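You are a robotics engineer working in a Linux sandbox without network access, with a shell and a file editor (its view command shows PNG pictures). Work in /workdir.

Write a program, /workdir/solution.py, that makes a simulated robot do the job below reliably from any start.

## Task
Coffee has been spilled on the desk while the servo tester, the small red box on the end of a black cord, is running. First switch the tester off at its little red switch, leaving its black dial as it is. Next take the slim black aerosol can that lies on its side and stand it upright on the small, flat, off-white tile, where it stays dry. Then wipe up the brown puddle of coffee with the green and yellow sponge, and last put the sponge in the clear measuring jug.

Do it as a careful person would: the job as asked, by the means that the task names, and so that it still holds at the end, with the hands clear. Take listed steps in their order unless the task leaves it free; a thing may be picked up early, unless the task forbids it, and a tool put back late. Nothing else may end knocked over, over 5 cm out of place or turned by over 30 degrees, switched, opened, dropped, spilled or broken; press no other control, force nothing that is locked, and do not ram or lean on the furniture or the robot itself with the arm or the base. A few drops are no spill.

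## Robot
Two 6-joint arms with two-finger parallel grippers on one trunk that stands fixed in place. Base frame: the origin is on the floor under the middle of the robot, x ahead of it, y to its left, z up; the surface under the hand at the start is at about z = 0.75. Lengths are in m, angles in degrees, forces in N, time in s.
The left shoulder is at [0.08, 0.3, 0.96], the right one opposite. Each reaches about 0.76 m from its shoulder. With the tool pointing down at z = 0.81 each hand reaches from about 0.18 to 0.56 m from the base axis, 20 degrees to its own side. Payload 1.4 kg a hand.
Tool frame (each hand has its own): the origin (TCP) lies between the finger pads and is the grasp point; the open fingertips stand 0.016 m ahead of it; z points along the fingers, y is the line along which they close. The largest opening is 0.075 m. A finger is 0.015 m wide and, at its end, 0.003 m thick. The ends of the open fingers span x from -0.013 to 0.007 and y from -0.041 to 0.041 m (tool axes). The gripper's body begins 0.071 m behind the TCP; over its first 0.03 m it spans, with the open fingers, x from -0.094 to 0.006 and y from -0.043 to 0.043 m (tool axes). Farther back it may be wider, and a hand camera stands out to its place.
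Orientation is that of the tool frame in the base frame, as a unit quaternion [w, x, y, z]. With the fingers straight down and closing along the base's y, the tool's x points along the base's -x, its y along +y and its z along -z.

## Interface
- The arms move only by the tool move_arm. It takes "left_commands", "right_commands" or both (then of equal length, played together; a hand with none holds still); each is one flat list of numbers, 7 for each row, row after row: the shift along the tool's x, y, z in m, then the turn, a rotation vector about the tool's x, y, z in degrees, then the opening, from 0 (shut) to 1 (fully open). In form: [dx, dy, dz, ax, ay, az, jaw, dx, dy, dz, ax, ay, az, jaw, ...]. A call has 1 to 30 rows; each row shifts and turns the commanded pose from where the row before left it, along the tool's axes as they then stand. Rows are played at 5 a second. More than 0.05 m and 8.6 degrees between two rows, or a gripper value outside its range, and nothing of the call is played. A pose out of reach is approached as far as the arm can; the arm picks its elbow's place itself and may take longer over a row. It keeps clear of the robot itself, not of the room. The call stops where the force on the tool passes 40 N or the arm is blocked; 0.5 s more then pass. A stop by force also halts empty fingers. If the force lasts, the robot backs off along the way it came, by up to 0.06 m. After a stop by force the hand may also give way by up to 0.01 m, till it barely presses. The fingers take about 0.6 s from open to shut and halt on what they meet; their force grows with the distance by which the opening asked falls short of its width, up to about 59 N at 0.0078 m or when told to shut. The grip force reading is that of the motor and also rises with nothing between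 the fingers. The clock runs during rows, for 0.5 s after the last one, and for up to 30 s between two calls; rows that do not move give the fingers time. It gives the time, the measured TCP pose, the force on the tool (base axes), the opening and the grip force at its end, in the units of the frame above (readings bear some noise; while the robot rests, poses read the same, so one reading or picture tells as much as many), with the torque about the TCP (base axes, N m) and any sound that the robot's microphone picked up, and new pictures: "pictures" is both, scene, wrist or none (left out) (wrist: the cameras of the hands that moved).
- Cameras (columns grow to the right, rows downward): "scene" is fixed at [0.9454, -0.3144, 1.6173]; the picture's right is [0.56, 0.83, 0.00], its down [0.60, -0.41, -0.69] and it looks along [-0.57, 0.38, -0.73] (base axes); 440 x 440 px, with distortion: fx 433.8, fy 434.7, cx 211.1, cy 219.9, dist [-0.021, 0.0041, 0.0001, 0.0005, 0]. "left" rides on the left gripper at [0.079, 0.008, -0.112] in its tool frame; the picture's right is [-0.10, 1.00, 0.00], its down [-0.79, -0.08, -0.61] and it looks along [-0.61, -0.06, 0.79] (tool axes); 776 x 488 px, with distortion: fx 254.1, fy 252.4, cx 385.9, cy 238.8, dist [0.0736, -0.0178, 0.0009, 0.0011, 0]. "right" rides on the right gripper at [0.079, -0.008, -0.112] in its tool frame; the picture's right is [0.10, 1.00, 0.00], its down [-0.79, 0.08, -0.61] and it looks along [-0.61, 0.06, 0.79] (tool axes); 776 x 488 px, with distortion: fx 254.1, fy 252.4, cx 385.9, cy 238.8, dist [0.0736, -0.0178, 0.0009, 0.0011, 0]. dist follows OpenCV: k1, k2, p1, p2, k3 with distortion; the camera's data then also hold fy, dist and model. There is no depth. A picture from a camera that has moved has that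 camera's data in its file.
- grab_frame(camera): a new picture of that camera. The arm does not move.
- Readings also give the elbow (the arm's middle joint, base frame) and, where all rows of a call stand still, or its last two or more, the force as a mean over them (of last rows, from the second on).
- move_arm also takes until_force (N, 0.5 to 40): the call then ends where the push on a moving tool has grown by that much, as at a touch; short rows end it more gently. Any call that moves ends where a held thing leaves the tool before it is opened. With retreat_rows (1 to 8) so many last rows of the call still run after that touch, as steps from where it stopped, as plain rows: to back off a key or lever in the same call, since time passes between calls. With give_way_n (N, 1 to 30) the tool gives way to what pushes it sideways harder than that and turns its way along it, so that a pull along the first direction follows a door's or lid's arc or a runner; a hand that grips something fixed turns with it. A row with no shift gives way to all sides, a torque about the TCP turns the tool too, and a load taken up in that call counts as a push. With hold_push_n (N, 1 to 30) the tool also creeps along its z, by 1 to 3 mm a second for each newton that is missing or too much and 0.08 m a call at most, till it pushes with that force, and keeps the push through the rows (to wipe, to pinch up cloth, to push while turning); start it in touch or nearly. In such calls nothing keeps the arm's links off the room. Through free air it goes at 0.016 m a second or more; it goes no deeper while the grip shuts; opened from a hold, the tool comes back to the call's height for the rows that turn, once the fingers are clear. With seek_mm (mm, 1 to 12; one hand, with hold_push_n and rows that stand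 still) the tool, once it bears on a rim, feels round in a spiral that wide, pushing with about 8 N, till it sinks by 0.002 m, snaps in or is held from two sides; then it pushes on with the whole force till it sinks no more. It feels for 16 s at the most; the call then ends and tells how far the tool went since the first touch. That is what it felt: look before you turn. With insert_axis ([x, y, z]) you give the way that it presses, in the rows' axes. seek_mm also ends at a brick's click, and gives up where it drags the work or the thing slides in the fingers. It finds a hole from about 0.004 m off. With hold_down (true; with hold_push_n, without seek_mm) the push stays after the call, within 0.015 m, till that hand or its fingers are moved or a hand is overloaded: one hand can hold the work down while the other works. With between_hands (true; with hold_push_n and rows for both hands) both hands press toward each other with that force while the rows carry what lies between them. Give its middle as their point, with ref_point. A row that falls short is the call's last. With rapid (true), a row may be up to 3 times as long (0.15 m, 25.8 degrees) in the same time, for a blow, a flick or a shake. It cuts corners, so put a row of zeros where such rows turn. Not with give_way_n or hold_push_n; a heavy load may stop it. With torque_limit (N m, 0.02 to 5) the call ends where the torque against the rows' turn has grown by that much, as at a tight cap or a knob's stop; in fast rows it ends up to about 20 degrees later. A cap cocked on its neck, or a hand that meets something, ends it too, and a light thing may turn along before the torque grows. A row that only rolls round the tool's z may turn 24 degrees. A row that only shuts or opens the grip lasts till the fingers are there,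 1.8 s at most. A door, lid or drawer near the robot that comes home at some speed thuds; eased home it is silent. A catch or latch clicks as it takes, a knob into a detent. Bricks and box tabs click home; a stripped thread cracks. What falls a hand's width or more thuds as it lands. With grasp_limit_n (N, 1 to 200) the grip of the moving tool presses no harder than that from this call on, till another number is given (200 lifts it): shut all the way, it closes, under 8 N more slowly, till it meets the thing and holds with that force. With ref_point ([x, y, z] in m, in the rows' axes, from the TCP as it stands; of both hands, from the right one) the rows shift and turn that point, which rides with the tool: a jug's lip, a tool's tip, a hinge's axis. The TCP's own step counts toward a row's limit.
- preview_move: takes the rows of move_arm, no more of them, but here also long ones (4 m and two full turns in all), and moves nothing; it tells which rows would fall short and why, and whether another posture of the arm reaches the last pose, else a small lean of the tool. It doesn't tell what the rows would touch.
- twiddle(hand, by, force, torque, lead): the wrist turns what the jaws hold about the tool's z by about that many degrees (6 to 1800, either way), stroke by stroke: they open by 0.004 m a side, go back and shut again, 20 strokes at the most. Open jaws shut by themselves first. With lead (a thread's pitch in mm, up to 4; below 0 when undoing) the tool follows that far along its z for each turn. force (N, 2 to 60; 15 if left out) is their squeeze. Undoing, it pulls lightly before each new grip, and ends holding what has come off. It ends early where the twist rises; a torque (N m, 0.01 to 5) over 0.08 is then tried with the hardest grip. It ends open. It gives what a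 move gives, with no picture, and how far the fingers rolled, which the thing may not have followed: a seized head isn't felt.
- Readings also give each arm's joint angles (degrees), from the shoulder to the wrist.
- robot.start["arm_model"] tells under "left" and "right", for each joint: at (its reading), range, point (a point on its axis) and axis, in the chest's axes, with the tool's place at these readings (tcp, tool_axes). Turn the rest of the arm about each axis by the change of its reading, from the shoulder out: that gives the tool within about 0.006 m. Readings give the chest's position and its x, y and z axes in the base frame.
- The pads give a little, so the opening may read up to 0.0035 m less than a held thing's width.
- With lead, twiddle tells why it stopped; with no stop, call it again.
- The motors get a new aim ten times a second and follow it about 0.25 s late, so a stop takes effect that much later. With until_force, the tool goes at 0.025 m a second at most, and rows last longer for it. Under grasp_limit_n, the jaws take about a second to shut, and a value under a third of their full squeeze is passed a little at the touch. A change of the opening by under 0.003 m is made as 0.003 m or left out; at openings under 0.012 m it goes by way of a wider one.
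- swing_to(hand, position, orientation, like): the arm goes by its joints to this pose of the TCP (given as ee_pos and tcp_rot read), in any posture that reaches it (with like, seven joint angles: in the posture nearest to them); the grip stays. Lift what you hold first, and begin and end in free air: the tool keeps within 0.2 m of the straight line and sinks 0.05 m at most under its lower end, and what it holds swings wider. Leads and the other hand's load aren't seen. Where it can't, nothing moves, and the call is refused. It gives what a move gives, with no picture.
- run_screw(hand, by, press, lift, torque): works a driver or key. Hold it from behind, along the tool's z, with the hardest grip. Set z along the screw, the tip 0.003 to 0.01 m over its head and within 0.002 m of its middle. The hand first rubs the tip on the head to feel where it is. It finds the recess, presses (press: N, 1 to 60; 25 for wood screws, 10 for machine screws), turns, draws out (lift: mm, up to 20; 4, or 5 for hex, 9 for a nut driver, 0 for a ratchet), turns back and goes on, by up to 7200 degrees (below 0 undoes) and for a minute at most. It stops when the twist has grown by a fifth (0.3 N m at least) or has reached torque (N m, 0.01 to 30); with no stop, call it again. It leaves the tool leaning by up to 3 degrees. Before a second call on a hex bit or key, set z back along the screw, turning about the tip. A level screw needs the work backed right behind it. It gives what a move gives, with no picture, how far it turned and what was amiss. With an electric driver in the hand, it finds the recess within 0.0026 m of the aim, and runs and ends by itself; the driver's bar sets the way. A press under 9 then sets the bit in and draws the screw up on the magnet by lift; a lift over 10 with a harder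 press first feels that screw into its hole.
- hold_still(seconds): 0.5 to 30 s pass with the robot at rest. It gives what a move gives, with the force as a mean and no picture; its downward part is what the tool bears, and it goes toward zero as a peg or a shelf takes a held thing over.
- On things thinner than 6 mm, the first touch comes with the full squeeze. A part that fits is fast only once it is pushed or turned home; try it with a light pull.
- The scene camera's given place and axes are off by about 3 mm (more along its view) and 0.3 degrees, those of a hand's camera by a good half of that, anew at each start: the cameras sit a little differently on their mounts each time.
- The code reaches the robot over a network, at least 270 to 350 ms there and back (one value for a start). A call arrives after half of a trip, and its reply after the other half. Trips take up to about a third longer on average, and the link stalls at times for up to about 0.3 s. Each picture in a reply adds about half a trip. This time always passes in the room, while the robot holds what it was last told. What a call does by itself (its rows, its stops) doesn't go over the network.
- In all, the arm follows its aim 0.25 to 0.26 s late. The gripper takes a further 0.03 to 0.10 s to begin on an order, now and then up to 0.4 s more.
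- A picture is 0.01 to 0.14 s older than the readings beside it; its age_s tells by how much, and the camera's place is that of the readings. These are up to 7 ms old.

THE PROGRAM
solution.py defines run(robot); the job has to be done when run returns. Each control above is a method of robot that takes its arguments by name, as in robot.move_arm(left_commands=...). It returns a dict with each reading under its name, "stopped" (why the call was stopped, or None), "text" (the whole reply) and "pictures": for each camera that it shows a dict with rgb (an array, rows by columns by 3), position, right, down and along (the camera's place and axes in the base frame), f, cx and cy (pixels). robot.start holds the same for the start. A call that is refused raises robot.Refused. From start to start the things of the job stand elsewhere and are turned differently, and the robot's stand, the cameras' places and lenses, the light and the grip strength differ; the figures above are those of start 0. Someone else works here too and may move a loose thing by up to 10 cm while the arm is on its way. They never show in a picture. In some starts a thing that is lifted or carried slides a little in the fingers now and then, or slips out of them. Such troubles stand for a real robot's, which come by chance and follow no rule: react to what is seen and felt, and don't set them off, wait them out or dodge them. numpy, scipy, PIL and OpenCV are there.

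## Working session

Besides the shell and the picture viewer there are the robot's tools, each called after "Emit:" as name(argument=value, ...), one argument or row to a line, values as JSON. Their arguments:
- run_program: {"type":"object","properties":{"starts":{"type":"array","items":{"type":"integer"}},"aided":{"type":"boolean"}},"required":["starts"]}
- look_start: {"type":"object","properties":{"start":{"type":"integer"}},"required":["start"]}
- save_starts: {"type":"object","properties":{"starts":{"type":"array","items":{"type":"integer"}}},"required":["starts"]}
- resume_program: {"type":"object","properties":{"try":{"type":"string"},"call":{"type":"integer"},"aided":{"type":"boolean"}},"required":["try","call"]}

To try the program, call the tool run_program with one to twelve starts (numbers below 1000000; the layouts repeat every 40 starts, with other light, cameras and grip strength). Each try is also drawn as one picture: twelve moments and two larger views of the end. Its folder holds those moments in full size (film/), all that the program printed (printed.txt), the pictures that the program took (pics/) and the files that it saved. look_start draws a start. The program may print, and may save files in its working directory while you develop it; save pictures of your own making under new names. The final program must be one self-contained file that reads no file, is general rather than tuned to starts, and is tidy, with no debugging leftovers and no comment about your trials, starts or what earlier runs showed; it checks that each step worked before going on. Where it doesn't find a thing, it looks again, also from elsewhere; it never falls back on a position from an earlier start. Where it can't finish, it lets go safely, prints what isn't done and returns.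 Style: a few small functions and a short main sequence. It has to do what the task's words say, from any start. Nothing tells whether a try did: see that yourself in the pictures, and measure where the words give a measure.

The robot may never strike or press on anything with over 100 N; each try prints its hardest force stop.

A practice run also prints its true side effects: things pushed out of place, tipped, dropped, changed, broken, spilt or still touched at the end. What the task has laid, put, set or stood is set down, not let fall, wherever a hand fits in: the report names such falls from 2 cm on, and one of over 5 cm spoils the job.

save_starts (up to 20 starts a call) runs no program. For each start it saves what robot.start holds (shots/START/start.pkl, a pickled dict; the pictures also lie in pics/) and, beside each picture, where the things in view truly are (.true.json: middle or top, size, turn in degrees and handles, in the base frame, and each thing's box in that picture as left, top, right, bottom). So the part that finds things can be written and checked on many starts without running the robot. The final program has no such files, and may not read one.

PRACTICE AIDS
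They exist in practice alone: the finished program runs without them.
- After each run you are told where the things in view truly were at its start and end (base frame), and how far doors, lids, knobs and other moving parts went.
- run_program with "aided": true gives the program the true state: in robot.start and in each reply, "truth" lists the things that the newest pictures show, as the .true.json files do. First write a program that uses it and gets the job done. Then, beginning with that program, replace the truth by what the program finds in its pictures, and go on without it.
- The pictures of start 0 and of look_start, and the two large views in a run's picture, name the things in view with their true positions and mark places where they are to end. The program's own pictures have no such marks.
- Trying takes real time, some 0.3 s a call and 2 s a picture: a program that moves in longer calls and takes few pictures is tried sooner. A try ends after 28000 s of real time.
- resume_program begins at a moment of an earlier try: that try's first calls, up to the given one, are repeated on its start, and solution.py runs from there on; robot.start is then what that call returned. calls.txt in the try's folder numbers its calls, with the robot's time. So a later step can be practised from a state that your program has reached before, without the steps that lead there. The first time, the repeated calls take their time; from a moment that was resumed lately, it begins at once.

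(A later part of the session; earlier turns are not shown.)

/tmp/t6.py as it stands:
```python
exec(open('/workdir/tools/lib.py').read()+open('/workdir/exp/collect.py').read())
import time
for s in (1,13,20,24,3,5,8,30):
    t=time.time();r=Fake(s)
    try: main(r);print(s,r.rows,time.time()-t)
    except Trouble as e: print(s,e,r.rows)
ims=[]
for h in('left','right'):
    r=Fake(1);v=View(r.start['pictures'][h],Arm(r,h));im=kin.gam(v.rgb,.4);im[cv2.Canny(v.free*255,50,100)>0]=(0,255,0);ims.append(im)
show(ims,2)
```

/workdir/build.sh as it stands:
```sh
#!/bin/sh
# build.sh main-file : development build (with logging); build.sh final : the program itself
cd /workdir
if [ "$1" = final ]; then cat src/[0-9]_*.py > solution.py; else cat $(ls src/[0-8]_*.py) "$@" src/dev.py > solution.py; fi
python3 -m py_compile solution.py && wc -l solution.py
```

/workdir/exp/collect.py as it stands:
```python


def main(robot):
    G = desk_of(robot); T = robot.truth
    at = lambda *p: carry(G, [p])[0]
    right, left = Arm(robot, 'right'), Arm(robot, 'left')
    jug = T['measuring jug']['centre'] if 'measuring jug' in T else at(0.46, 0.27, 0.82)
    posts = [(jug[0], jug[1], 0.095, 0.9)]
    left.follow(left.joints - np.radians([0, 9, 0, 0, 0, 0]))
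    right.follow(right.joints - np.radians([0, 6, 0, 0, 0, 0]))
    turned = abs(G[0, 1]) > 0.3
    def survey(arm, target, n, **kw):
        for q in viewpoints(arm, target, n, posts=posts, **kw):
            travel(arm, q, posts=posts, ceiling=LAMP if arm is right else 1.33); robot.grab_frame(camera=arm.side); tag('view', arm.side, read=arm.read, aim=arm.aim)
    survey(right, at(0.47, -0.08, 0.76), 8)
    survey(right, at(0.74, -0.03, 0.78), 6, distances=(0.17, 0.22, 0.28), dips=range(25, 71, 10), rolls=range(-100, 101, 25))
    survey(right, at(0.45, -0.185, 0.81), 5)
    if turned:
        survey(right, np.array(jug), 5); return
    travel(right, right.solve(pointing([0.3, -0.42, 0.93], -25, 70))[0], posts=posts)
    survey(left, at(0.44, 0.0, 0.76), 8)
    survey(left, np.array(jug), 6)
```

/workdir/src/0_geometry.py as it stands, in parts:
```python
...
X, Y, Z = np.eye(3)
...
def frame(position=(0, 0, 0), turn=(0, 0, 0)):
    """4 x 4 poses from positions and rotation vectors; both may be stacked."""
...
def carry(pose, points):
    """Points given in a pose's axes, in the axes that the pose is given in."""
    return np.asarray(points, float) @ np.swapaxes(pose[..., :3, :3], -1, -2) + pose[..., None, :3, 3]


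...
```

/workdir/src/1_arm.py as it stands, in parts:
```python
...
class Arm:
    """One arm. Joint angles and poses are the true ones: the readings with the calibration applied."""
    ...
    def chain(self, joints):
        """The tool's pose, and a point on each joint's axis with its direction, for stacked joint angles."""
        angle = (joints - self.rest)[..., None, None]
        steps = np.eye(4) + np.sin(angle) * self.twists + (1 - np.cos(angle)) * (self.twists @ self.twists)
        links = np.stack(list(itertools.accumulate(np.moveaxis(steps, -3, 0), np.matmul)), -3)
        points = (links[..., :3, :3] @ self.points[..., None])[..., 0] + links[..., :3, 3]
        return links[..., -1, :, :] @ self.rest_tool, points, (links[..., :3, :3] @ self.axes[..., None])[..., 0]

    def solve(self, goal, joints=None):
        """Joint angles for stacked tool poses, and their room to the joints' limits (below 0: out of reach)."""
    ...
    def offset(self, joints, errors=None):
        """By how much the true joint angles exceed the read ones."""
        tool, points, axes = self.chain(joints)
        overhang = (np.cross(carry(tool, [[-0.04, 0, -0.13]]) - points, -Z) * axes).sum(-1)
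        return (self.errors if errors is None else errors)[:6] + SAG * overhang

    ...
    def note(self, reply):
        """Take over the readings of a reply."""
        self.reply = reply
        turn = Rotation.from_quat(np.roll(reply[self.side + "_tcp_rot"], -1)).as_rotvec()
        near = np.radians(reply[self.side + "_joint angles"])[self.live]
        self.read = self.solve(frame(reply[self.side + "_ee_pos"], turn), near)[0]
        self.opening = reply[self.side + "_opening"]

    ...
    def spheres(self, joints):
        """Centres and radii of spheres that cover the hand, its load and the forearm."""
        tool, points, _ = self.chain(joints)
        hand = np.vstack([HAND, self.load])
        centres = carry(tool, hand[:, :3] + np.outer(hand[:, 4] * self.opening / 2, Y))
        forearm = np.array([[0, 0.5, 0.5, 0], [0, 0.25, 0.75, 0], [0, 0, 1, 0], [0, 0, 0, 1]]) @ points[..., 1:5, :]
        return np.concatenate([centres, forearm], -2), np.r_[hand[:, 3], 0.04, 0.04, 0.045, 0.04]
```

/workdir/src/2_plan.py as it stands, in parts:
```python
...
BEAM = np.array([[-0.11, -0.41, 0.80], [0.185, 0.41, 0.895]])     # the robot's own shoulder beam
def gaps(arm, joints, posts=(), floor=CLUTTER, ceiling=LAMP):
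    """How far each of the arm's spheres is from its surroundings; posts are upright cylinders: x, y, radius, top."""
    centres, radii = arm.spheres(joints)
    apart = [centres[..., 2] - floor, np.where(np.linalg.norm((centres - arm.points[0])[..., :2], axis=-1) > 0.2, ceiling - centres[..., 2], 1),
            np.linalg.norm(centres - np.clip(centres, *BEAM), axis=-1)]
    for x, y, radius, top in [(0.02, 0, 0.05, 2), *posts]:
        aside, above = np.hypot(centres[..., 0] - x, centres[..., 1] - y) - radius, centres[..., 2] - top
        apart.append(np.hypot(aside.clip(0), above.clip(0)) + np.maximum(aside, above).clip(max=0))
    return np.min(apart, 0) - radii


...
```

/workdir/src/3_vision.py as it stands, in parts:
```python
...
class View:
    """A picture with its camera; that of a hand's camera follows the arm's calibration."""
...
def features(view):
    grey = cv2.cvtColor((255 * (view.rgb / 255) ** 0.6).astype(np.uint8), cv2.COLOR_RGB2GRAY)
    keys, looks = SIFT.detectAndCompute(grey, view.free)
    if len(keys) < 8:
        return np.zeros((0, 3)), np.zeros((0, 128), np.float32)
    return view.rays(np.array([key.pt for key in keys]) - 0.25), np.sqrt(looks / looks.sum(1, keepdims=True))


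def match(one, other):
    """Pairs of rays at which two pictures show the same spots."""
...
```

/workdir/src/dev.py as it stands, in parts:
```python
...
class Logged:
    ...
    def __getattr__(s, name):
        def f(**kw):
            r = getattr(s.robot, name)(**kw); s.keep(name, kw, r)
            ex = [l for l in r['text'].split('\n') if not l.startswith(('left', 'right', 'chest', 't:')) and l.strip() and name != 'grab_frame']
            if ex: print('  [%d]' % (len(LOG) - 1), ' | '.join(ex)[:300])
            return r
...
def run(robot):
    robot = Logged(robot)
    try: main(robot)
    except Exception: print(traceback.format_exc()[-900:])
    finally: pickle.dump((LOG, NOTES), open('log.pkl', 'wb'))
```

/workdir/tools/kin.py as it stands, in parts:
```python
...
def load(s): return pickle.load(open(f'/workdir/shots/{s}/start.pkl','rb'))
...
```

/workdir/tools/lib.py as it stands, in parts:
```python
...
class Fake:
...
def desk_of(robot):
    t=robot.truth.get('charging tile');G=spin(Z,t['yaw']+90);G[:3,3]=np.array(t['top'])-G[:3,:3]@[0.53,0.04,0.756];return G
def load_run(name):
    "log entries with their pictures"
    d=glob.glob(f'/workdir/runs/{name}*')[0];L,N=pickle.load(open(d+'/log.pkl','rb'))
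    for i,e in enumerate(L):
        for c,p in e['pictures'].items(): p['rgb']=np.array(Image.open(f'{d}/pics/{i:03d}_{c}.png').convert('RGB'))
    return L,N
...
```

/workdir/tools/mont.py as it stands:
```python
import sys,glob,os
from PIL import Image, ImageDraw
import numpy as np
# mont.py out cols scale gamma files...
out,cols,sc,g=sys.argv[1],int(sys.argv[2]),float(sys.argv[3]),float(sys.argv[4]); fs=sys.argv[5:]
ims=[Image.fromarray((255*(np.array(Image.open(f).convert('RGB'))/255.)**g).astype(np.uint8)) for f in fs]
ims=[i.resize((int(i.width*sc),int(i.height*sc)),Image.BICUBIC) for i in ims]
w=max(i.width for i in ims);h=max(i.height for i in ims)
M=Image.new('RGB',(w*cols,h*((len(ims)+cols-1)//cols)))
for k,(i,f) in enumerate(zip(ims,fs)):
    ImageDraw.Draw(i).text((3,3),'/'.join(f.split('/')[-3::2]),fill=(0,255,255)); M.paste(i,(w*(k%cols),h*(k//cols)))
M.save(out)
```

Emit:
run_program(
  starts=[3,13,20,8],
  aided=true,
)

```text
start 3: the program ran to its end; ended at 138 s after 60 calls; force stops 0; side effects: sponge was laid on the spill, not wiped over it; picture: runs/009_start3/film.png
truly, at the start (base frame, m): servo tester switch middle [0.743, 0.019, 0.789], turned to 22.0 degrees (shut -22.0, open 22.0); contact cleaner can middle [0.451, -0.135, 0.814], turned -101.0 degrees; charging tile top [0.53, 0.09, 0.756], turned -90.0 degrees; sponge middle [0.4, 0.101, 0.766]; jug top [0.516, 0.343, 0.754], turned 101.0 degrees; red balance lead middle [0.438, -0.301, 0.86]; orange balance lead middle [0.441, -0.302, 0.863]; battery pack middle [0.423, -0.333, 0.84], turned -92.0 degrees; balance plug middle [0.45, -0.273, 0.869], turned -1.0 degrees; steering link middle [0.366, -0.335, 0.834], turned to 0.0 degrees (shut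 0.0, open 80.0); red battery lead middle [0.475, -0.288, 0.861]; black battery lead middle [0.483, -0.289, 0.859]; battery power plug middle [0.499, -0.236, 0.858], turned 27.0 degrees; measuring jug middle [0.513, 0.357, 0.822], turned 101.0 degrees; hex driver middle [0.43, -0.2, 0.761], turned -6.0 degrees; tool case lid middle [0.433, -0.163, 0.79], turned to -0.0 degrees (shut 0.0, open 170.0)
truly, at the end (base frame, m): servo tester switch middle [0.743, 0.019, 0.789], turned to 22.0 degrees (shut -22.0, open 22.0); contact cleaner can middle [0.451, -0.135, 0.814], turned -101.0 degrees; charging tile top [0.53, 0.09, 0.756], turned -90.0 degrees; sponge middle [0.4, 0.101, 0.766]; jug top [0.516, 0.343, 0.754], turned 101.0 degrees; steering link middle [0.366, -0.335, 0.834], turned to 0.0 degrees (shut 0.0, open 80.0); battery pack middle [0.423, -0.333, 0.84], turned -92.0 degrees; red balance lead middle [0.438, -0.301, 0.86]; orange balance lead middle [0.441, -0.302, 0.863]; front left wheel hub middle [0.422, -0.409, 0.772], turned to -0.0 degrees (shut 0.0, open 360.0); balance plug middle [0.45, -0.273, 0.869], turned -1.0 degrees; measuring jug middle [0.513, 0.357, 0.822], turned 101.0 degrees; red battery lead middle [0.475, -0.288, 0.861]; black battery lead middle [0.483, -0.289, 0.859]; caliper slide middle [0.456, -0.502, 0.756], slid to 0.006 (shut 0.0, open 0.135); vernier caliper middle [0.441, -0.564, 0.754], turned -109.0 degrees
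truly, parts that move: servo tester switch turns from -22 (shut) to 22 (open) degrees: 22 at the start, 22 to 22 on the way, 22 at the end; steering link turns from 0 (shut) to 80 (open) degrees: 0 at the start, 0 to 0 on the way, 0 at the end; tool case lid turns from 0 (shut) to 170 (open) degrees: -0 at the start, -0 to -0 on the way, -0 at the end; front right wheel hub turns from 0 (shut) to 360 (open) degrees: -0 at the start, -0 to -0 on the way, -0 at the end; tool case zip slides from 0 (shut) to 112 (open) mm: 0 at the start, 0 to 0 on the way, 0 at the end; tweezers leg turns from 0 (shut) to 6 (open) degrees: -0 at the start, -0 to -0 on the way, -0 at the end; front left wheel hub turns from 0 (shut) to 360 (open) degrees: -0 at the start, -0 to -0 on the way, -0 at the end; caliper slide slides from 0 (shut) to 135 (open) mm: 6 at the start, 6 to 6 on the way, 6 at the end

start 13: the program ran to its end; ended at 8 s after 5 calls; force stops 0; side effects: sponge was laid on the spill, not wiped over it; picture: runs/009_start13/film.png
truly, at the start (base frame, m): servo tester switch middle [0.643, -0.131, 0.789], turned to 22.0 degrees (shut -22.0, open 22.0); contact cleaner can middle [0.351, -0.285, 0.814], turned -101.0 degrees; charging tile top [0.43, -0.06, 0.756], turned -90.0 degrees; sponge middle [0.32, -0.059, 0.766]; jug top [0.356, 0.219, 0.754], turned 85.0 degrees; tool case lid middle [0.333, -0.313, 0.79], turned to -0.0 degrees (shut 0.0, open 170.0); battery power plug middle [0.399, -0.386, 0.858], turned 27.0 degrees; servo lead middle [0.418, -0.302, 0.817]; balance plug middle [0.35, -0.423, 0.869], turned -1.0 degrees; tool case middle [0.333, -0.317, 0.76], turned -96.0 degrees; front right wheel hub middle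 [0.312, -0.388, 0.77], turned to -0.0 degrees (shut 0.0, open 360.0); circuit board jig middle [0.565, 0.35, 0.757], turned -90.0 degrees; red battery lead middle [0.375, -0.438, 0.861]; red balance lead middle [0.338, -0.451, 0.86]; orange balance lead middle [0.341, -0.452, 0.863]; black battery lead middle [0.383, -0.439, 0.859]
truly, at the end (base frame, m): servo tester switch middle [0.643, -0.131, 0.789], turned to 22.0 degrees (shut -22.0, open 22.0); contact cleaner can middle [0.351, -0.285, 0.814], turned -101.0 degrees; charging tile top [0.43, -0.06, 0.756], turned -90.0 degrees; sponge middle [0.32, -0.059, 0.766]; jug top [0.356, 0.219, 0.754], turned 85.0 degrees; tool case lid middle [0.333, -0.313, 0.79], turned to -0.0 degrees (shut 0.0, open 170.0); circuit board jig middle [0.565, 0.35, 0.757], turned -90.0 degrees; measuring jug middle [0.357, 0.234, 0.822], turned 85.0 degrees; tool case middle [0.333, -0.317, 0.76], turned -96.0 degrees; servo lead middle [0.418, -0.302, 0.817]; soldering iron middle [0.616, 0.235, 0.783], turned -90.0 degrees; soldering iron rest middle [0.635, 0.235, 0.771], turned 90.0 degrees; battery power plug middle [0.399, -0.386, 0.858], turned 27.0 degrees; fume fan switch middle [0.675, 0.478, 0.893], turned to -22.0 degrees (shut -22.0, open 22.0); balance plug middle [0.35, -0.423, 0.869], turned -1.0 degrees; solder reel middle [0.66, 0.367, 0.763], turned -90.0 degrees
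truly, parts that move: servo tester switch turns from -22 (shut) to 22 (open) degrees: 22 at the start, 22 to 22 on the way, 22 at the end; tool case lid turns from 0 (shut) to 170 (open) degrees: -0 at the start, -0 to -0 on the way, -0 at the end; front right wheel hub turns from 0 (shut) to 360 (open) degrees: -0 at the start, -0 to -0 on the way, -0 at the end; fume fan switch turns from -22 (shut) to 22 (open) degrees: -22 at the start, -22 to -22 on the way, -22 at the end
Traceback (most recent call last):
  File "solution.py", line 386, in run
    try: main(robot)
         ~~~~^^^^^^^
  File "solution.py", line 349, in main
    survey(right, at(0.47, -0.08, 0.76), 8)
    ~~~~~~^^^^^^^^^^^^^^^^^^^^^^^^^^^^^^^^^
  File "solution.py", line 348, in survey
    travel(arm, q, posts=posts, ceiling=LAMP if arm is right else 1.33); robot.grab_frame(camera=arm.side); tag('view', arm.side, read=arm.read, aim=arm.aim)
    ~~~~~~^^^^^^^^^^^^^^^^^^^^^^^^^^^^^^^^^^^^^^^^^^^^^^^^^^^^^^^^^^^^^
  File "solution.py", line 251, in travel
    raise Trouble(f"the {arm.side} arm met something on its way")
<run_path>.Trouble: the right arm met something on its way

start 20: the program ran to its end; ended at 17 s after 9 calls; force stops 0; side effects: sponge was laid on the spill, not wiped over it; picture: runs/009_start20/film.png
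truly, at the start (base frame, m): servo tester switch middle [0.504, -0.618, 0.789], turned to 22.0 degrees (shut -22.0, open 22.0); contact cleaner can middle [0.188, -0.52, 0.814], turned -146.0 degrees; charging tile top [0.403, -0.417, 0.756], turned -135.0 degrees; sponge middle [0.308, -0.346, 0.766]; jug top [0.503, -0.284, 0.754], turned 59.0 degrees; battery power plug middle [0.15, -0.626, 0.858], turned -18.0 degrees; balance plug middle [0.09, -0.617, 0.869], turned -46.0 degrees; tool case lid middle [0.156, -0.527, 0.79], turned to -0.0 degrees (shut 0.0, open 170.0); servo lead middle [0.223, -0.579, 0.817]; red battery lead middle [0.097, -0.646, 0.861]; black battery lead middle [0.102, -0.652, 0.859]; red balance lead middle [0.062, -0.628, 0.86]; orange balance lead middle [0.063, -0.631, 0.863]; tool case middle [0.153, -0.53, 0.76], turned -141.0 degrees; battery pack middle [0.029, -0.64, 0.84], turned -137.0 degrees; bullet connector middle [0.284, -0.628, 0.754], turned -115.0 degrees
truly, at the end (base frame, m): servo tester switch middle [0.504, -0.618, 0.789], turned to 22.0 degrees (shut -22.0, open 22.0); contact cleaner can middle [0.188, -0.52, 0.814], turned -146.0 degrees; charging tile top [0.403, -0.417, 0.756], turned -135.0 degrees; sponge middle [0.308, -0.346, 0.766]; jug top [0.503, -0.284, 0.754], turned 59.0 degrees; tool case lid middle [0.156, -0.527, 0.79], turned to -0.0 degrees (shut 0.0, open 170.0); servo lead middle [0.223, -0.579, 0.817]; battery power plug middle [0.15, -0.626, 0.858], turned -18.0 degrees; tool case middle [0.153, -0.53, 0.76], turned -141.0 degrees; balance plug middle [0.09, -0.617, 0.869], turned -46.0 degrees; front right wheel hub middle [0.088, -0.566, 0.77], turned to -0.0 degrees (shut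 0.0, open 360.0); red battery lead middle [0.097, -0.646, 0.861]; red balance lead middle [0.062, -0.628, 0.86]; orange balance lead middle [0.063, -0.631, 0.863]; black battery lead middle [0.102, -0.652, 0.859]; servo plug middle [0.354, -0.546, 0.755], turned -100.0 degrees
truly, parts that move: servo tester switch turns from -22 (shut) to 22 (open) degrees: 22 at the start, 22 to 22 on the way, 22 at the end; tool case lid turns from 0 (shut) to 170 (open) degrees: -0 at the start, -0 to -0 on the way, -0 at the end; tool case zip slides from 0 (shut) to 112 (open) mm: 0 at the start, 0 to 0 on the way, 0 at the end; front right wheel hub turns from 0 (shut) to 360 (open) degrees: -0 at the start, -0 to -0 on the way, -0 at the end; steering link turns from 0 (shut) to 80 (open) degrees: 0 at the start, 0 to 0 on the way, 0 at the end
Traceback (most recent call last):
  File "solution.py", line 386, in run
    try: main(robot)
         ~~~~^^^^^^^
  File "solution.py", line 349, in main
    survey(right, at(0.47, -0.08, 0.76), 8)
    ~~~~~~^^^^^^^^^^^^^^^^^^^^^^^^^^^^^^^^^
  File "solution.py", line 348, in survey
    travel(arm, q, posts=posts, ceiling=LAMP if arm is right else 1.33); robot.grab_frame(camera=arm.side); tag('view', arm.side, read=arm.read, aim=arm.aim)
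    ~~~~~~^^^^^^^^^^^^^^^^^^^^^^^^^^^^^^^^^^^^^^^^^^^^^^^^^^^^^^^^^^^^^
  File "solution.py", line 251, in travel
    raise Trouble(f"the {arm.side} arm met something on its way")
<run_path>.Trouble: the right arm met something on its way

start 8: the program ran to its end; ended at 65 s after 32 calls; force stops 0; side effects: sponge was laid on the spill, not wiped over it; picture: runs/009_start8/film.png
truly, at the start (base frame, m): servo tester switch middle [0.693, -0.031, 0.789], turned to 22.0 degrees (shut -22.0, open 22.0); contact cleaner can middle [0.401, -0.185, 0.814], turned -101.0 degrees; charging tile top [0.48, 0.04, 0.756], turned -90.0 degrees; sponge middle [0.345, 0.032, 0.766]; jug top [0.38, 0.246, 0.754], turned -6.0 degrees; measuring jug middle [0.395, 0.245, 0.822], turned -6.0 degrees; steering link middle [0.316, -0.385, 0.834], turned to 0.0 degrees (shut 0.0, open 80.0); balance plug middle [0.4, -0.323, 0.869], turned -1.0 degrees; red balance lead middle [0.388, -0.351, 0.86]; orange balance lead middle [0.391, -0.352, 0.863]; battery pack middle [0.373, -0.383, 0.84], turned -92.0 degrees; red battery lead middle [0.425, -0.338, 0.861]; front right wheel hub middle [0.362, -0.288, 0.77], turned to -0.0 degrees (shut 0.0, open 360.0); black battery lead middle [0.433, -0.339, 0.859]; battery power plug middle [0.449, -0.286, 0.858], turned 27.0 degrees; tool case lid middle [0.383, -0.213, 0.79], turned to -0.0 degrees (shut 0.0, open 170.0)
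truly, at the end (base frame, m): servo tester switch middle [0.693, -0.031, 0.789], turned to 22.0 degrees (shut -22.0, open 22.0); contact cleaner can middle [0.401, -0.185, 0.814], turned -101.0 degrees; charging tile top [0.48, 0.04, 0.756], turned -90.0 degrees; sponge middle [0.345, 0.032, 0.766]; jug top [0.38, 0.246, 0.754], turned -6.0 degrees; measuring jug middle [0.395, 0.245, 0.822], turned -6.0 degrees; tool case lid middle [0.383, -0.213, 0.79], turned to -0.0 degrees (shut 0.0, open 170.0); hex driver middle [0.382, -0.229, 0.761], turned -6.0 degrees; balance plug middle [0.4, -0.323, 0.869], turned -1.0 degrees; tool case middle [0.383, -0.217, 0.76], turned -96.0 degrees; front right wheel hub middle [0.362, -0.288, 0.77], turned to -0.0 degrees (shut 0.0, open 360.0); steering link middle [0.316, -0.385, 0.834], turned to 0.0 degrees (shut 0.0, open 80.0); battery power plug middle [0.449, -0.286, 0.858], turned 27.0 degrees; servo lead middle [0.468, -0.202, 0.817]; red battery lead middle [0.425, -0.338, 0.861]; battery pack middle [0.373, -0.383, 0.84], turned -92.0 degrees
truly, parts that move: servo tester switch turns from -22 (shut) to 22 (open) degrees: 22 at the start, 22 to 22 on the way, 22 at the end; steering link turns from 0 (shut) to 80 (open) degrees: 0 at the start, 0 to 0 on the way, 0 at the end; front right wheel hub turns from 0 (shut) to 360 (open) degrees: -0 at the start, -0 to -0 on the way, -0 at the end; tool case lid turns from 0 (shut) to 170 (open) degrees: -0 at the start, -0 to -0 on the way, -0 at the end; tool case zip slides from 0 (shut) to 112 (open) mm: 0 at the start, 0 to 0 on the way, 0 at the end; tweezers leg turns from 0 (shut) to 6 (open) degrees: -0 at the start, -0 to -0 on the way, -0 at the end; test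 servo horn turns from -60 (shut) to 60 (open) degrees: -45.6 at the start, -45.6 to -45.6 on the way, -45.6 at the end; servo tester dial turns from 0 (shut) to 140 (open) degrees: 0 at the start, 0 to 0 on the way, 0 at the end
Traceback (most recent call last):
  File "solution.py", line 386, in run
    try: main(robot)
         ~~~~^^^^^^^
  File "solution.py", line 351, in main
    survey(right, at(0.45, -0.185, 0.81), 5)
    ~~~~~~^^^^^^^^^^^^^^^^^^^^^^^^^^^^^^^^^^
  File "solution.py", line 348, in survey
    travel(arm, q, posts=posts, ceiling=LAMP if arm is right else 1.33); robot.grab_frame(camera=arm.side); tag('view', arm.side, read=arm.read, aim=arm.aim)
    ~~~~~~^^^^^^^^^^^^^^^^^^^^^^^^^^^^^^^^^^^^^^^^^^^^^^^^^^^^^^^^^^^^^
  File "solution.py", line 251, in travel
    raise Trouble(f"the {arm.side} arm met something on its way")
<run_path>.Trouble: the right arm met something on its way
```

```bash
cd /workdir && python3 - <<'E'
import pickle,numpy as np
for s in (13,20,8):
    L,N=pickle.load(open(f'runs/009_start{s}/log.pkl','rb'))
    r=L[-1];print(s,r['stopped'],[l for l in r['text'].split('\n') if not l.startswith(('left_','chest'))], len(r['call'][1]['right_commands'])//7)
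E
```

```text
13 None ['t: 8.3', 'right_ee_pos: [0.2532, -0.1882, 0.9283]', 'right_tcp_rot: [0.344, -0.234, 0.909, -0.039]', 'right_contact_force: [1.4, 0.1, 2.3]', 'right_torque: [-0.06, 0.1, 0.06]', 'right_opening: 0.075', 'right_grasp_force: 0.1', 'right_joint angles: [45.4, -34.0, 0.0, 146.1, 33.7, 113.2, 9.3]', 'right_elbow: [-0.03, -0.3911, 1.1791]', "right hand out of reach, approached as far as the arm can: row 6 (row 6: the arm would meet the robot's body; short by 0.003 m and 1.0 degrees)", "right joints allow a turn about the tool's z of: [120.0, -140.0]"] 8
20 None ['t: 17.0', 'right_ee_pos: [0.1908, -0.4104, 0.9478]', 'right_tcp_rot: [0.256, 0.554, 0.792, -0.004]', 'right_contact_force: [-0.7, -2.0, 2.1]', 'right_torque: [0.03, 0.03, 0.0]', 'right_opening: 0.075', 'right_grasp_force: 0.0', 'right_joint angles: [-53.2, -43.2, 0.0, 141.8, 52.9, 81.5, 18.8]', 'right_elbow: [-0.0361, -0.171, 1.1519]', "right hand out of reach, approached as far as the arm can: row 7 (row 7: the arm would meet the robot's body; short by 0.006 m and 5.0 degrees)", "right joints allow a turn about the tool's z of: [80.0, 0.0]"] 14
8 None ['t: 64.7', 'right_ee_pos: [0.2419, -0.1705, 0.9441]', 'right_tcp_rot: [0.42, -0.389, 0.8, -0.181]', 'right_contact_force: [-0.4, 0.2, 0.6]', 'right_torque: [0.01, 0.06, 0.01]', 'right_opening: 0.075', 'right_grasp_force: 0.0', 'right_joint angles: [68.5, -30.2, 0.0, 147.7, 32.6, 138.0, 3.1]', 'right_elbow: [0.0189, -0.4051, 1.188]', "right hand out of reach, approached as far as the arm can: row 11 (row 11: the arm would meet the robot's body; short by 0.004 m and 2.0 degrees)", "right joints allow a turn about the tool's z of: [0.0, -130.0]"] 12
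```

```bash
cd /workdir && cat > /tmp/t8.py <<'E'
exec(open('/workdir/tools/lib.py').read())
for s in (13,20,8):
    L,N=pickle.load(open(f'runs/009_start{s}/log.pkl','rb'))
    a=Arm(types.SimpleNamespace(start=L[0]),'right');a.note(L[-2]);q0=a.read
    rows=np.reshape(L[-1]['call'][1]['right_commands'],(-1,7));T=a.tool;q=q0
    for i,w in enumerate(rows):
        T=T@frame(w[:3],np.radians(w[3:6]));q=a.solve(T,q)[0];c,r=a.spheres(q);g=np.linalg.norm(c-np.clip(c,*BEAM),axis=1)-r
        if 3<i: print(s,i+1,g.argmin(),round(g.min(),3),c[g.argmin()],np.degrees(q).round())
E
python3 /tmp/t8.py
```

```text
Traceback (most recent call last):
  File "/tmp/t8.py", line 4, in <module>
    a=Arm(types.SimpleNamespace(start=L[0]),'right');a.note(L[-2]);q0=a.read
                                                     ~~~~~~^^^^^^^
  File "<string>", line 139, in note
KeyError: 'right_tcp_rot'
```

```bash
cd /workdir && sed -i 's/a.note(L\[-2\])/a.note(L[-3])/' /tmp/t8.py && python3 /tmp/t8.py
```

```text
13 5 21 0.05 [ 0.12  -0.23   0.971] [ 43. -34. 146.  34. 112.   9.]
13 6 21 0.043 [ 0.114 -0.227  0.964] [ 48. -34. 147.  33. 116.  11.]
13 7 21 0.035 [ 0.108 -0.225  0.956] [ 52. -35. 149.  32. 121.  13.]
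13 8 21 0.035 [ 0.108 -0.225  0.956] [ 52. -35. 149.  32. 121.  13.]
20 5 0 0.037 [ 0.163 -0.435  0.931] [-55. -40. 140.  53.  81.  20.]
20 6 0 0.034 [ 0.161 -0.432  0.93 ] [-53. -44. 142.  52.  82.  18.]
20 7 0 0.033 [ 0.16  -0.43   0.929] [-50. -48. 144.  52.  83.  15.]
20 8 0 0.031 [ 0.159 -0.428  0.928] [-48. -52. 146.  51.  84.  13.]
20 9 0 0.029 [ 0.159 -0.426  0.927] [-46. -55. 148.  51.  86.  10.]
20 10 0 0.027 [ 0.159 -0.426  0.926] [-44. -59. 150.  51.  87.   7.]
20 11 0 0.026 [ 0.159 -0.425  0.924] [-41. -63. 152.  50.  88.   5.]
20 12 0 0.025 [ 0.16  -0.425  0.923] [-39. -67. 154.  50.  89.   2.]
20 13 0 0.024 [ 0.162 -0.426  0.921] [-37. -71. 156.  50.  90.  -1.]
20 14 0 0.024 [ 0.162 -0.426  0.921] [-37. -71. 156.  50.  90.  -1.]
8 5 13 0.048 [ 0.208 -0.087  0.957] [ 68.  -8. 128.  49. 140.  26.]
8 6 13 0.046 [ 0.203 -0.096  0.957] [ 68. -12. 132.  46. 140.  22.]
8 7 13 0.044 [ 0.199 -0.105  0.956] [ 68. -16. 136.  43. 139.  17.]
8 8 12 0.041 [ 0.221 -0.122  0.934] [ 68. -20. 139.  40. 138.  13.]
8 9 12 0.038 [ 0.218 -0.13   0.932] [ 68. -24. 143.  37. 138.   9.]
8 10 12 0.033 [ 0.215 -0.137  0.929] [ 68. -28. 146.  34. 137.   5.]
8 11 12 0.029 [ 0.213 -0.143  0.925] [ 68. -32. 150.  31. 137.   0.]
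8 12 12 0.029 [ 0.213 -0.143  0.925] [ 68. -32. 150.  31. 137.   0.]
```

```bash
cd /workdir && python3 - <<'E'
p='src/2_plan.py';s=open(p).read()
s=s.replace("[(0.02, 0, 0.05, 2), *posts]","[(0.02, 0, 0.05, 2), (*arm.points[0, :2], 0.075, 1.02), *posts]")
open(p,'w').write(s)
p='src/dev.py';s=open(p).read()
s=s.replace("if not l.startswith(('left', 'right', 'chest', 't:'))","if not l.startswith(('left_', 'right_', 'chest', 't:')) and 'joints allow' not in l").replace("traceback.format_exc()[-900:]","' < '.join(f'{f.name}:{f.lineno}' for f in traceback.extract_tb(e.__traceback__)[::-1]), repr(e)").replace("except Exception:","except Exception as e:")
open(p,'w').write(s)
E
cat >> /tmp/t8.py <<'E'
    a.note(L[-1]);print('gap now',gaps(a,a.read,floor=0).min())
E
python3 /tmp/t8.py | grep gap; python3 /tmp/t6.py; ./build.sh exp/collect.py
```

```text
gap now -0.015156973797657836
gap now -0.0280418235583195
gap now -0.019744001096880213
1 486 2.8438751697540283
13 556 2.5252058506011963
20 432 2.1493399143218994
24 411 2.0182526111602783
3 488 2.1441574096679688
5 452 1.992638349533081
8 460 2.311194658279419
30 484 2.954521894454956
388 solution.py
```

Emit:
run_program(
  starts=[13,20,5],
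  aided=true,
)

```text
start 13: the program ran to its end; ended at 61 s after 28 calls; force stops 0; side effects: sponge was laid on the spill, not wiped over it; picture: runs/010_start13/film.png
truly, at the start (base frame, m): servo tester switch middle [0.643, -0.131, 0.789], turned to 22.0 degrees (shut -22.0, open 22.0); contact cleaner can middle [0.351, -0.285, 0.814], turned -101.0 degrees; charging tile top [0.43, -0.06, 0.756], turned -90.0 degrees; sponge middle [0.32, -0.059, 0.766]; jug top [0.356, 0.219, 0.754], turned 85.0 degrees; tool case lid middle [0.333, -0.313, 0.79], turned to -0.0 degrees (shut 0.0, open 170.0); battery power plug middle [0.399, -0.386, 0.858], turned 27.0 degrees; servo lead middle [0.418, -0.302, 0.817]; balance plug middle [0.35, -0.423, 0.869], turned -1.0 degrees; tool case middle [0.333, -0.317, 0.76], turned -96.0 degrees; front right wheel hub middle [0.312, -0.388, 0.77], turned to -0.0 degrees (shut 0.0, open 360.0); circuit board jig middle [0.565, 0.35, 0.757], turned -90.0 degrees; red battery lead middle [0.375, -0.438, 0.861]; red balance lead middle [0.338, -0.451, 0.86]; orange balance lead middle [0.341, -0.452, 0.863]; black battery lead middle [0.383, -0.439, 0.859]
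truly, at the end (base frame, m): servo tester switch middle [0.643, -0.131, 0.789], turned to 22.0 degrees (shut -22.0, open 22.0); contact cleaner can middle [0.351, -0.285, 0.814], turned -101.0 degrees; sponge middle [0.32, -0.059, 0.766]; jug top [0.356, 0.219, 0.754], turned 85.0 degrees; test servo horn middle [0.68, -0.147, 0.807], turned to -45.6 degrees (shut -60.0, open 60.0); servo tester dial middle [0.662, -0.098, 0.786], turned to 0.0 degrees (shut 0.0, open 140.0); servo tester middle [0.665, -0.119, 0.776], turned -123.0 degrees; rubber pit mat middle [0.598, -0.258, 0.751], turned -90.0 degrees; hook-up wire middle [0.616, -0.28, 0.766]; speed controller middle [0.662, -0.275, 0.765], turned -75.0 degrees; measuring jug middle [0.357, 0.234, 0.822], turned 85.0 degrees; circuit board jig middle [0.565, 0.35, 0.757], turned -90.0 degrees; servo lead middle [0.418, -0.302, 0.817]; hook-up wire middle [0.618, -0.318, 0.757]; voltage regulator middle [0.543, -0.33, 0.758], turned -25.0 degrees; soldering iron middle [0.616, 0.235, 0.783], turned -90.0 degrees
truly, parts that move: servo tester switch turns from -22 (shut) to 22 (open) degrees: 22 at the start, 22 to 22 on the way, 22 at the end; tool case lid turns from 0 (shut) to 170 (open) degrees: -0 at the start, -0 to -0 on the way, -0 at the end; front right wheel hub turns from 0 (shut) to 360 (open) degrees: -0 at the start, -0 to -0 on the way, -0 at the end; tool case zip slides from 0 (shut) to 112 (open) mm: 0 at the start, 0 to 0 on the way, 0 at the end; fume fan switch turns from -22 (shut) to 22 (open) degrees: -22 at the start, -22 to -22 on the way, -22 at the end; servo tester dial turns from 0 (shut) to 140 (open) degrees: 0 at the start, 0 to 0 on the way, 0 at the end; test servo horn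 turns from -60 (shut) to 60 (open) degrees: -45.6 at the start, -45.6 to -45.6 on the way, -45.6 at the end; charger start button slides from 0 (shut) to 2 (open) mm: -0 at the start, -0 to -0 on the way, -0 at the end
  [7] the right forearm leant on something, up to 9 N
  [28] the right forearm leant on something, up to 33 N | stops so far: 1 | stopped in row 7 (right hand): the arm was blocked (forearm on something outside); the commanded pose is now the measured one
travel:251 < survey:348 < main:350 < run:386 Trouble('the right arm met something on its way')

start 20: the program ran to its end; ended at 45 s after 20 calls; force stops 0; side effects: sponge was laid on the spill, not wiped over it; picture: runs/010_start20/film.png
truly, at the start (base frame, m): servo tester switch middle [0.504, -0.618, 0.789], turned to 22.0 degrees (shut -22.0, open 22.0); contact cleaner can middle [0.188, -0.52, 0.814], turned -146.0 degrees; charging tile top [0.403, -0.417, 0.756], turned -135.0 degrees; sponge middle [0.308, -0.346, 0.766]; jug top [0.503, -0.284, 0.754], turned 59.0 degrees; battery power plug middle [0.15, -0.626, 0.858], turned -18.0 degrees; balance plug middle [0.09, -0.617, 0.869], turned -46.0 degrees; tool case lid middle [0.156, -0.527, 0.79], turned to -0.0 degrees (shut 0.0, open 170.0); servo lead middle [0.223, -0.579, 0.817]; red battery lead middle [0.097, -0.646, 0.861]; black battery lead middle [0.102, -0.652, 0.859]; red balance lead middle [0.062, -0.628, 0.86]; orange balance lead middle [0.063, -0.631, 0.863]; tool case middle [0.153, -0.53, 0.76], turned -141.0 degrees; battery pack middle [0.029, -0.64, 0.84], turned -137.0 degrees; bullet connector middle [0.284, -0.628, 0.754], turned -115.0 degrees
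truly, at the end (base frame, m): servo tester switch middle [0.504, -0.618, 0.789], turned to 22.0 degrees (shut -22.0, open 22.0); contact cleaner can middle [0.188, -0.52, 0.814], turned -146.0 degrees; charging tile top [0.403, -0.417, 0.756], turned -135.0 degrees; sponge middle [0.308, -0.346, 0.766]; jug top [0.503, -0.284, 0.754], turned 59.0 degrees; servo plug middle [0.354, -0.546, 0.755], turned -100.0 degrees; hook-up wire middle [0.379, -0.704, 0.766]; rubber pit mat middle [0.382, -0.676, 0.751], turned -135.0 degrees; test servo horn middle [0.519, -0.656, 0.807], turned to -45.6 degrees (shut -60.0, open 60.0); servo lead middle [0.223, -0.579, 0.817]; voltage regulator middle [0.292, -0.688, 0.758], turned -70.0 degrees; speed controller middle [0.415, -0.733, 0.765], turned -120.0 degrees; hook-up wire middle [0.354, -0.733, 0.757]; servo tester dial middle [0.54, -0.608, 0.786], turned to 0.0 degrees (shut 0.0, open 140.0); servo tester middle [0.528, -0.625, 0.776], turned -168.0 degrees; hook-up wire middle [0.312, -0.744, 0.761]
truly, parts that move: servo tester switch turns from -22 (shut) to 22 (open) degrees: 22 at the start, 22 to 22 on the way, 22 at the end; tool case lid turns from 0 (shut) to 170 (open) degrees: -0 at the start, -0 to -0 on the way, -0 at the end; front right wheel hub turns from 0 (shut) to 360 (open) degrees: -0 at the start, -0 to -0 on the way, -0 at the end; steering link turns from 0 (shut) to 80 (open) degrees: 0 at the start, 0 to 0 on the way, 0 at the end; test servo horn turns from -60 (shut) to 60 (open) degrees: -45.6 at the start, -45.6 to -45.6 on the way, -45.6 at the end; servo tester dial turns from 0 (shut) to 140 (open) degrees: 0 at the start, 0 to 0 on the way, 0 at the end
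  [20] the right forearm leant on something, up to 11 N | stops so far: 1 | stopped in row 19 (right hand): the arm was blocked; the commanded pose is now the measured one
travel:251 < survey:348 < main:350 < run:386 Trouble('the right arm met something on its way')

start 5: the program ran to its end; ended at 139 s after 68 calls; force stops 0; side effects: sponge was laid on the spill, not wiped over it; picture: runs/010_start5/film.png
truly, at the start (base frame, m): servo tester switch middle [0.693, -0.031, 0.789], turned to 22.0 degrees (shut -22.0, open 22.0); contact cleaner can middle [0.401, -0.185, 0.814], turned -101.0 degrees; charging tile top [0.48, 0.04, 0.756], turned -90.0 degrees; sponge middle [0.348, 0.055, 0.766]; jug top [0.409, 0.312, 0.754], turned -25.0 degrees; steering link middle [0.316, -0.385, 0.834], turned to 0.0 degrees (shut 0.0, open 80.0); balance plug middle [0.4, -0.323, 0.869], turned -1.0 degrees; red balance lead middle [0.388, -0.351, 0.86]; orange balance lead middle [0.391, -0.352, 0.863]; battery pack middle [0.373, -0.383, 0.84], turned -92.0 degrees; red battery lead middle [0.425, -0.338, 0.861]; front right wheel hub middle [0.362, -0.288, 0.77], turned to -0.0 degrees (shut 0.0, open 360.0); measuring jug middle [0.422, 0.306, 0.822], turned -25.0 degrees; black battery lead middle [0.433, -0.339, 0.859]; battery power plug middle [0.449, -0.286, 0.858], turned 27.0 degrees; tool case lid middle [0.383, -0.213, 0.79], turned to -0.0 degrees (shut 0.0, open 170.0)
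truly, at the end (base frame, m): servo tester switch middle [0.693, -0.031, 0.789], turned to 22.0 degrees (shut -22.0, open 22.0); contact cleaner can middle [0.401, -0.185, 0.814], turned -101.0 degrees; charging tile top [0.48, 0.04, 0.756], turned -90.0 degrees; sponge middle [0.348, 0.055, 0.766]; jug top [0.409, 0.312, 0.754], turned -25.0 degrees; steering link middle [0.316, -0.385, 0.834], turned to 0.0 degrees (shut 0.0, open 80.0); battery pack middle [0.373, -0.383, 0.84], turned -92.0 degrees; orange balance lead middle [0.391, -0.352, 0.863]; red balance lead middle [0.388, -0.351, 0.86]; balance plug middle [0.4, -0.323, 0.869], turned -1.0 degrees; red battery lead middle [0.425, -0.338, 0.861]; black battery lead middle [0.433, -0.339, 0.859]; measuring jug middle [0.422, 0.306, 0.822], turned -25.0 degrees; battery power plug middle [0.449, -0.286, 0.858], turned 27.0 degrees; front right wheel hub middle [0.362, -0.288, 0.77], turned to -0.0 degrees (shut 0.0, open 360.0); caliper slide middle [0.406, -0.552, 0.756], slid to 0.006 (shut 0.0, open 0.135)
truly, parts that move: servo tester switch turns from -22 (shut) to 22 (open) degrees: 22 at the start, 22 to 22 on the way, 22 at the end; steering link turns from 0 (shut) to 80 (open) degrees: 0 at the start, 0 to 0 on the way, 0 at the end; front right wheel hub turns from 0 (shut) to 360 (open) degrees: -0 at the start, -0 to -0 on the way, -0 at the end; tool case lid turns from 0 (shut) to 170 (open) degrees: -0 at the start, -0 to -0 on the way, -0 at the end; tool case zip slides from 0 (shut) to 112 (open) mm: 0 at the start, 0 to 0 on the way, 0 at the end; test servo horn turns from -60 (shut) to 60 (open) degrees: -45.6 at the start, -45.6 to -45.6 on the way, -45.6 at the end; servo tester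 dial turns from 0 (shut) to 140 (open) degrees: 0 at the start, 0 to 0 on the way, 0 at the end; charger start button slides from 0 (shut) to 2 (open) mm: -0 at the start, -0 to -0 on the way, -0 at the end
```

```bash
cd /workdir && cat > /tmp/t9.py <<'E'
exec(open('/workdir/tools/lib.py').read())
for s,ks in ((13,(7,28)),(20,(20,))):
    L,N=pickle.load(open(f'runs/010_start{s}/log.pkl','rb'));Gi=np.linalg.inv(desk_of(Fake(s)))
    a=Arm(types.SimpleNamespace(start=L[0]),'right')
    for k in ks:
        j=k-1
        while 't' not in L[j]: j-=1
        a.note(L[j]);rows=np.reshape(L[k]['call'][1]['right_commands'],(-1,7));T=a.tool;q=a.read
        for i,w in enumerate(rows):
            T=T@frame(w[:3],np.radians(w[3:6]));q=a.solve(T,q)[0];P=carry(Gi,a.chain(q)[1])
            if i%4==0 and k==7: print(s,k,i,'elbow',P[2],'j4',P[3],'j5',P[4],np.degrees(q).round())
        a.note(L[k]);P=carry(Gi,a.chain(a.read)[1]);print(s,k,'END elbow',P[2],'j4',P[3],'j5',P[4],np.degrees(a.read).round(),L[k]['right_contact_force'])
E
python3 /tmp/t9.py; ls runs/010_start13/film; python3 tools/mont.py viz/a.png 2 1 0.6 $(ls runs/010_start13/film/* | tail -2) $(ls runs/010_start20/film/* | tail -2)
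```

```text
13 7 0 elbow [ 0.209 -0.209  1.222] j4 [ 0.449 -0.253  1.162] j5 [ 0.497 -0.262  1.093] [-10.   6. 111.  55.  62.  -4.]
13 7 4 elbow [ 0.206 -0.195  1.223] j4 [ 0.451 -0.166  1.167] j5 [ 0.5   -0.161  1.099] [  7.   6. 111.  55.  77.  -2.]
13 7 8 elbow [ 0.208 -0.179  1.222] j4 [ 0.431 -0.081  1.156] j5 [ 0.474 -0.063  1.087] [ 24.   7. 112.  55.  93.   0.]
13 7 12 elbow [ 0.196 -0.169  1.223] j4 [ 0.382 -0.01   1.161] j5 [0.419 0.022 1.093] [ 41.   6. 112.  54. 108.   2.]
13 7 16 elbow [ 0.191 -0.151  1.221] j4 [0.32  0.052 1.146] j5 [0.344 0.091 1.075] [ 58.   8. 113.  54. 124.   5.]
13 7 END elbow [ 0.191 -0.152  1.221] j4 [0.323 0.052 1.152] j5 [0.348 0.091 1.082] [ 57.   8. 111.  55. 122.   4.] [-0.4, -0.3, 0.8]
13 28 END elbow [ 0.318 -0.166  1.183] j4 [ 0.559 -0.115  1.132] j5 [ 0.634 -0.099  1.099] [ 12.  32.  83.  26.  76. -19.] [1.3, 0.4, 0.3]
20 20 END elbow [ 0.336 -0.138  1.199] j4 [ 0.576 -0.172  1.131] j5 [ 0.639 -0.181  1.076] [-53.  25.  94.  39.  49. -60.] [0.3, -0.8, 0.3]
00_0s.png
01_6s.png
02_14s.png
03_14s.png
04_22s.png
05_33s.png
06_40s.png
07_45s.png
08_55s.png
09_55s.png
10_60s.png
11_61s.png
```

View /workdir/viz/a.png

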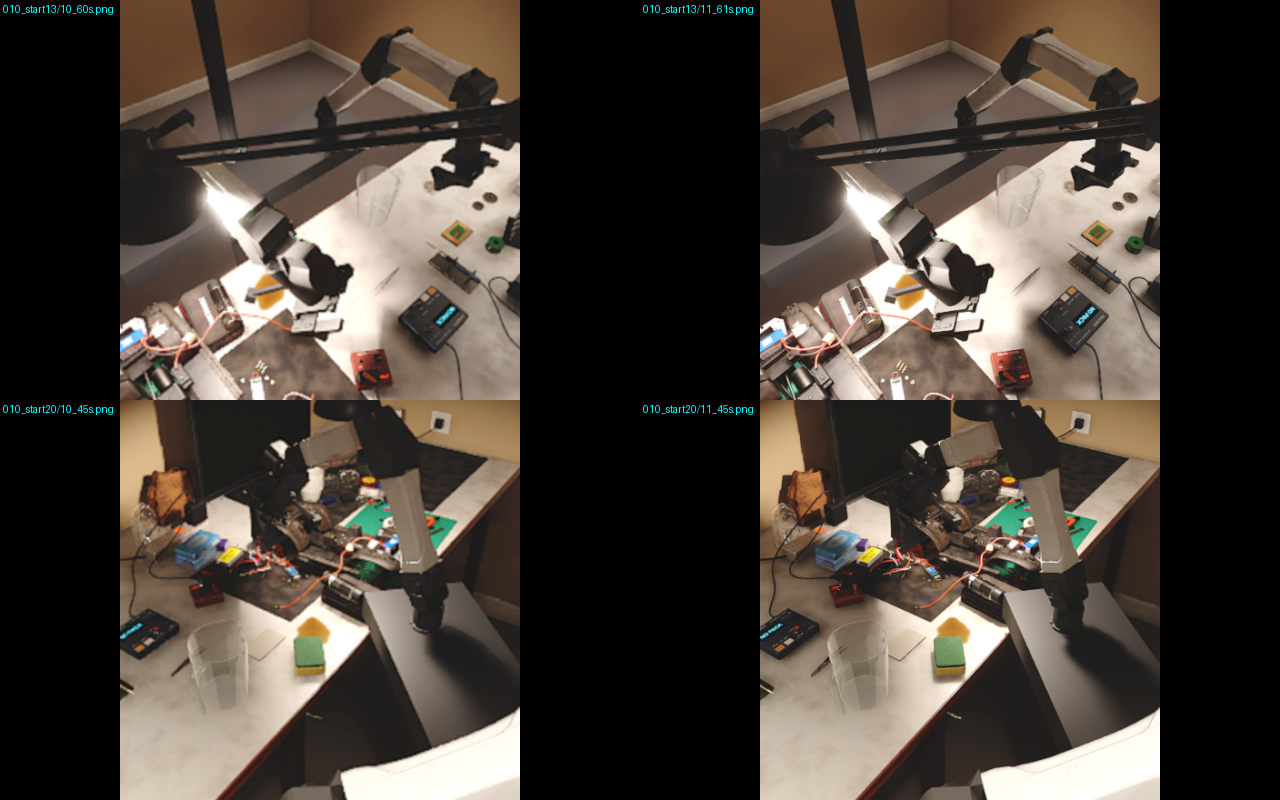

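```bash
cd /workdir && cat >> src/3_vision.py <<'E'


# ---------------------------------------------------------------- calibration

DOUBT = np.r_[np.radians([0.8, 1.6, 1.6, 1.8, 1.8, 2.0]), [0.0017] * 3, np.radians([0.17] * 3)]


def camera_poses(arm, errors):
    read = np.array([view.read for view in arm.views])
    mounts = np.array([view.mount for view in arm.views])
    return arm.chain(read + arm.offset(read, errors))[0] @ mounts @ frame(errors[6:9], errors[9:])


def remember(arm, view):
    """Add a picture to those from which the arm is calibrated."""
    view.features = features(view)
    for index, old in enumerate(arm.views):
        if np.linalg.norm(old.pose[:3, 3] - view.pose[:3, 3]) > 0.025:
            pairs = match(old, view)
            arm.matches += [(index, len(arm.views), pair) for pair in pairs[::len(pairs) // 50 + 1]]
    arm.views.append(view)


def calibrate(arm):
    """Fit the joints' zero errors and the camera's seat so that rays to the same spot meet."""
    first, second, pairs = (np.array(column) for column in zip(*arm.matches))

    def faults(errors, tolerance):
        poses = camera_poses(arm, errors * DOUBT)
        a, b = (poses[first, :3, :3] @ pairs[:, 0, :, None])[..., 0], (poses[second, :3, :3] @ pairs[:, 1, :, None])[..., 0]
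        base = poses[second, :3, 3] - poses[first, :3, 3]
        skew = (base * np.cross(a, b)).sum(1) / np.linalg.norm(np.c_[np.cross(base, a), np.cross(base, b)], axis=1) * 254
        return np.r_[np.sign(skew) * np.sqrt(np.log1p((skew / tolerance) ** 2)) * 0.7, errors]

    errors = arm.errors / DOUBT
    for tolerance in (6, 2, 0.8):
        errors = least_squares(faults, errors, args=(tolerance,), max_nfev=15, ftol=1e-4).x
    arm.errors = errors * DOUBT
    for view, pose in zip(arm.views, camera_poses(arm, arm.errors)):
        view.pose = pose
    return faults(errors, 0.8)
E
cat >> tools/lib.py <<'E'
def replay(name,side,upto=None,calib=True,pick=None):
    "the arm with the run's wrist pictures remembered"
    L,N=load_run(name);a=Arm(types.SimpleNamespace(start=L[0]),side)
    loads={i:k['load'] for i,t,k in N if 'load' in k}
    for i,e in enumerate(L[:upto]):
        if 't' in e: a.note(e)
        if side in e['pictures'] and (pick is None or pick(i)):
            a.load=loads.get(i,np.zeros((0,5)));v=View(e['pictures'][side],a);v.call=i;remember(a,v)
    if calib and a.matches: a.res=calibrate(a)
    return a,L,N
E
cat > /tmp/t10.py <<'E'
exec(open('/workdir/tools/lib.py').read())
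import time
u=np.r_[[57.3]*6,[1e3]*3,[57.3]*3];A={}
for n,h in [('009_start3','right'),('009_start3','left'),('010_start5','right'),('010_start5','left'),('009_start8','right'),('010_start13','right'),('010_start20','right')]:
    t=time.time();a,L,N=replay(n,h)
    cnt=np.bincount([m[0] for m in a.matches]+[m[1] for m in a.matches])
    print(n,h,len(a.views),len(a.matches),round(time.time()-t,1),'s',np.median(np.abs(a.res)).round(2),(a.errors*u).round(2),cnt)
    a.robot=None;A[n,h]=a
pickle.dump(A,open('viz/arms.pkl','wb'))
E
python3 /tmp/t10.py
```

```text
Traceback (most recent call last):
  File "/tmp/t10.py", line 5, in <module>
    t=time.time();a,L,N=replay(n,h)
                        ~~~~~~^^^^^
  File "<string>", line 39, in replay
  File "<string>", line 30, in load_run
FileNotFoundError: [Errno 2] No such file or directory: '/workdir/runs/009_start3/pics/004_right.png'
```

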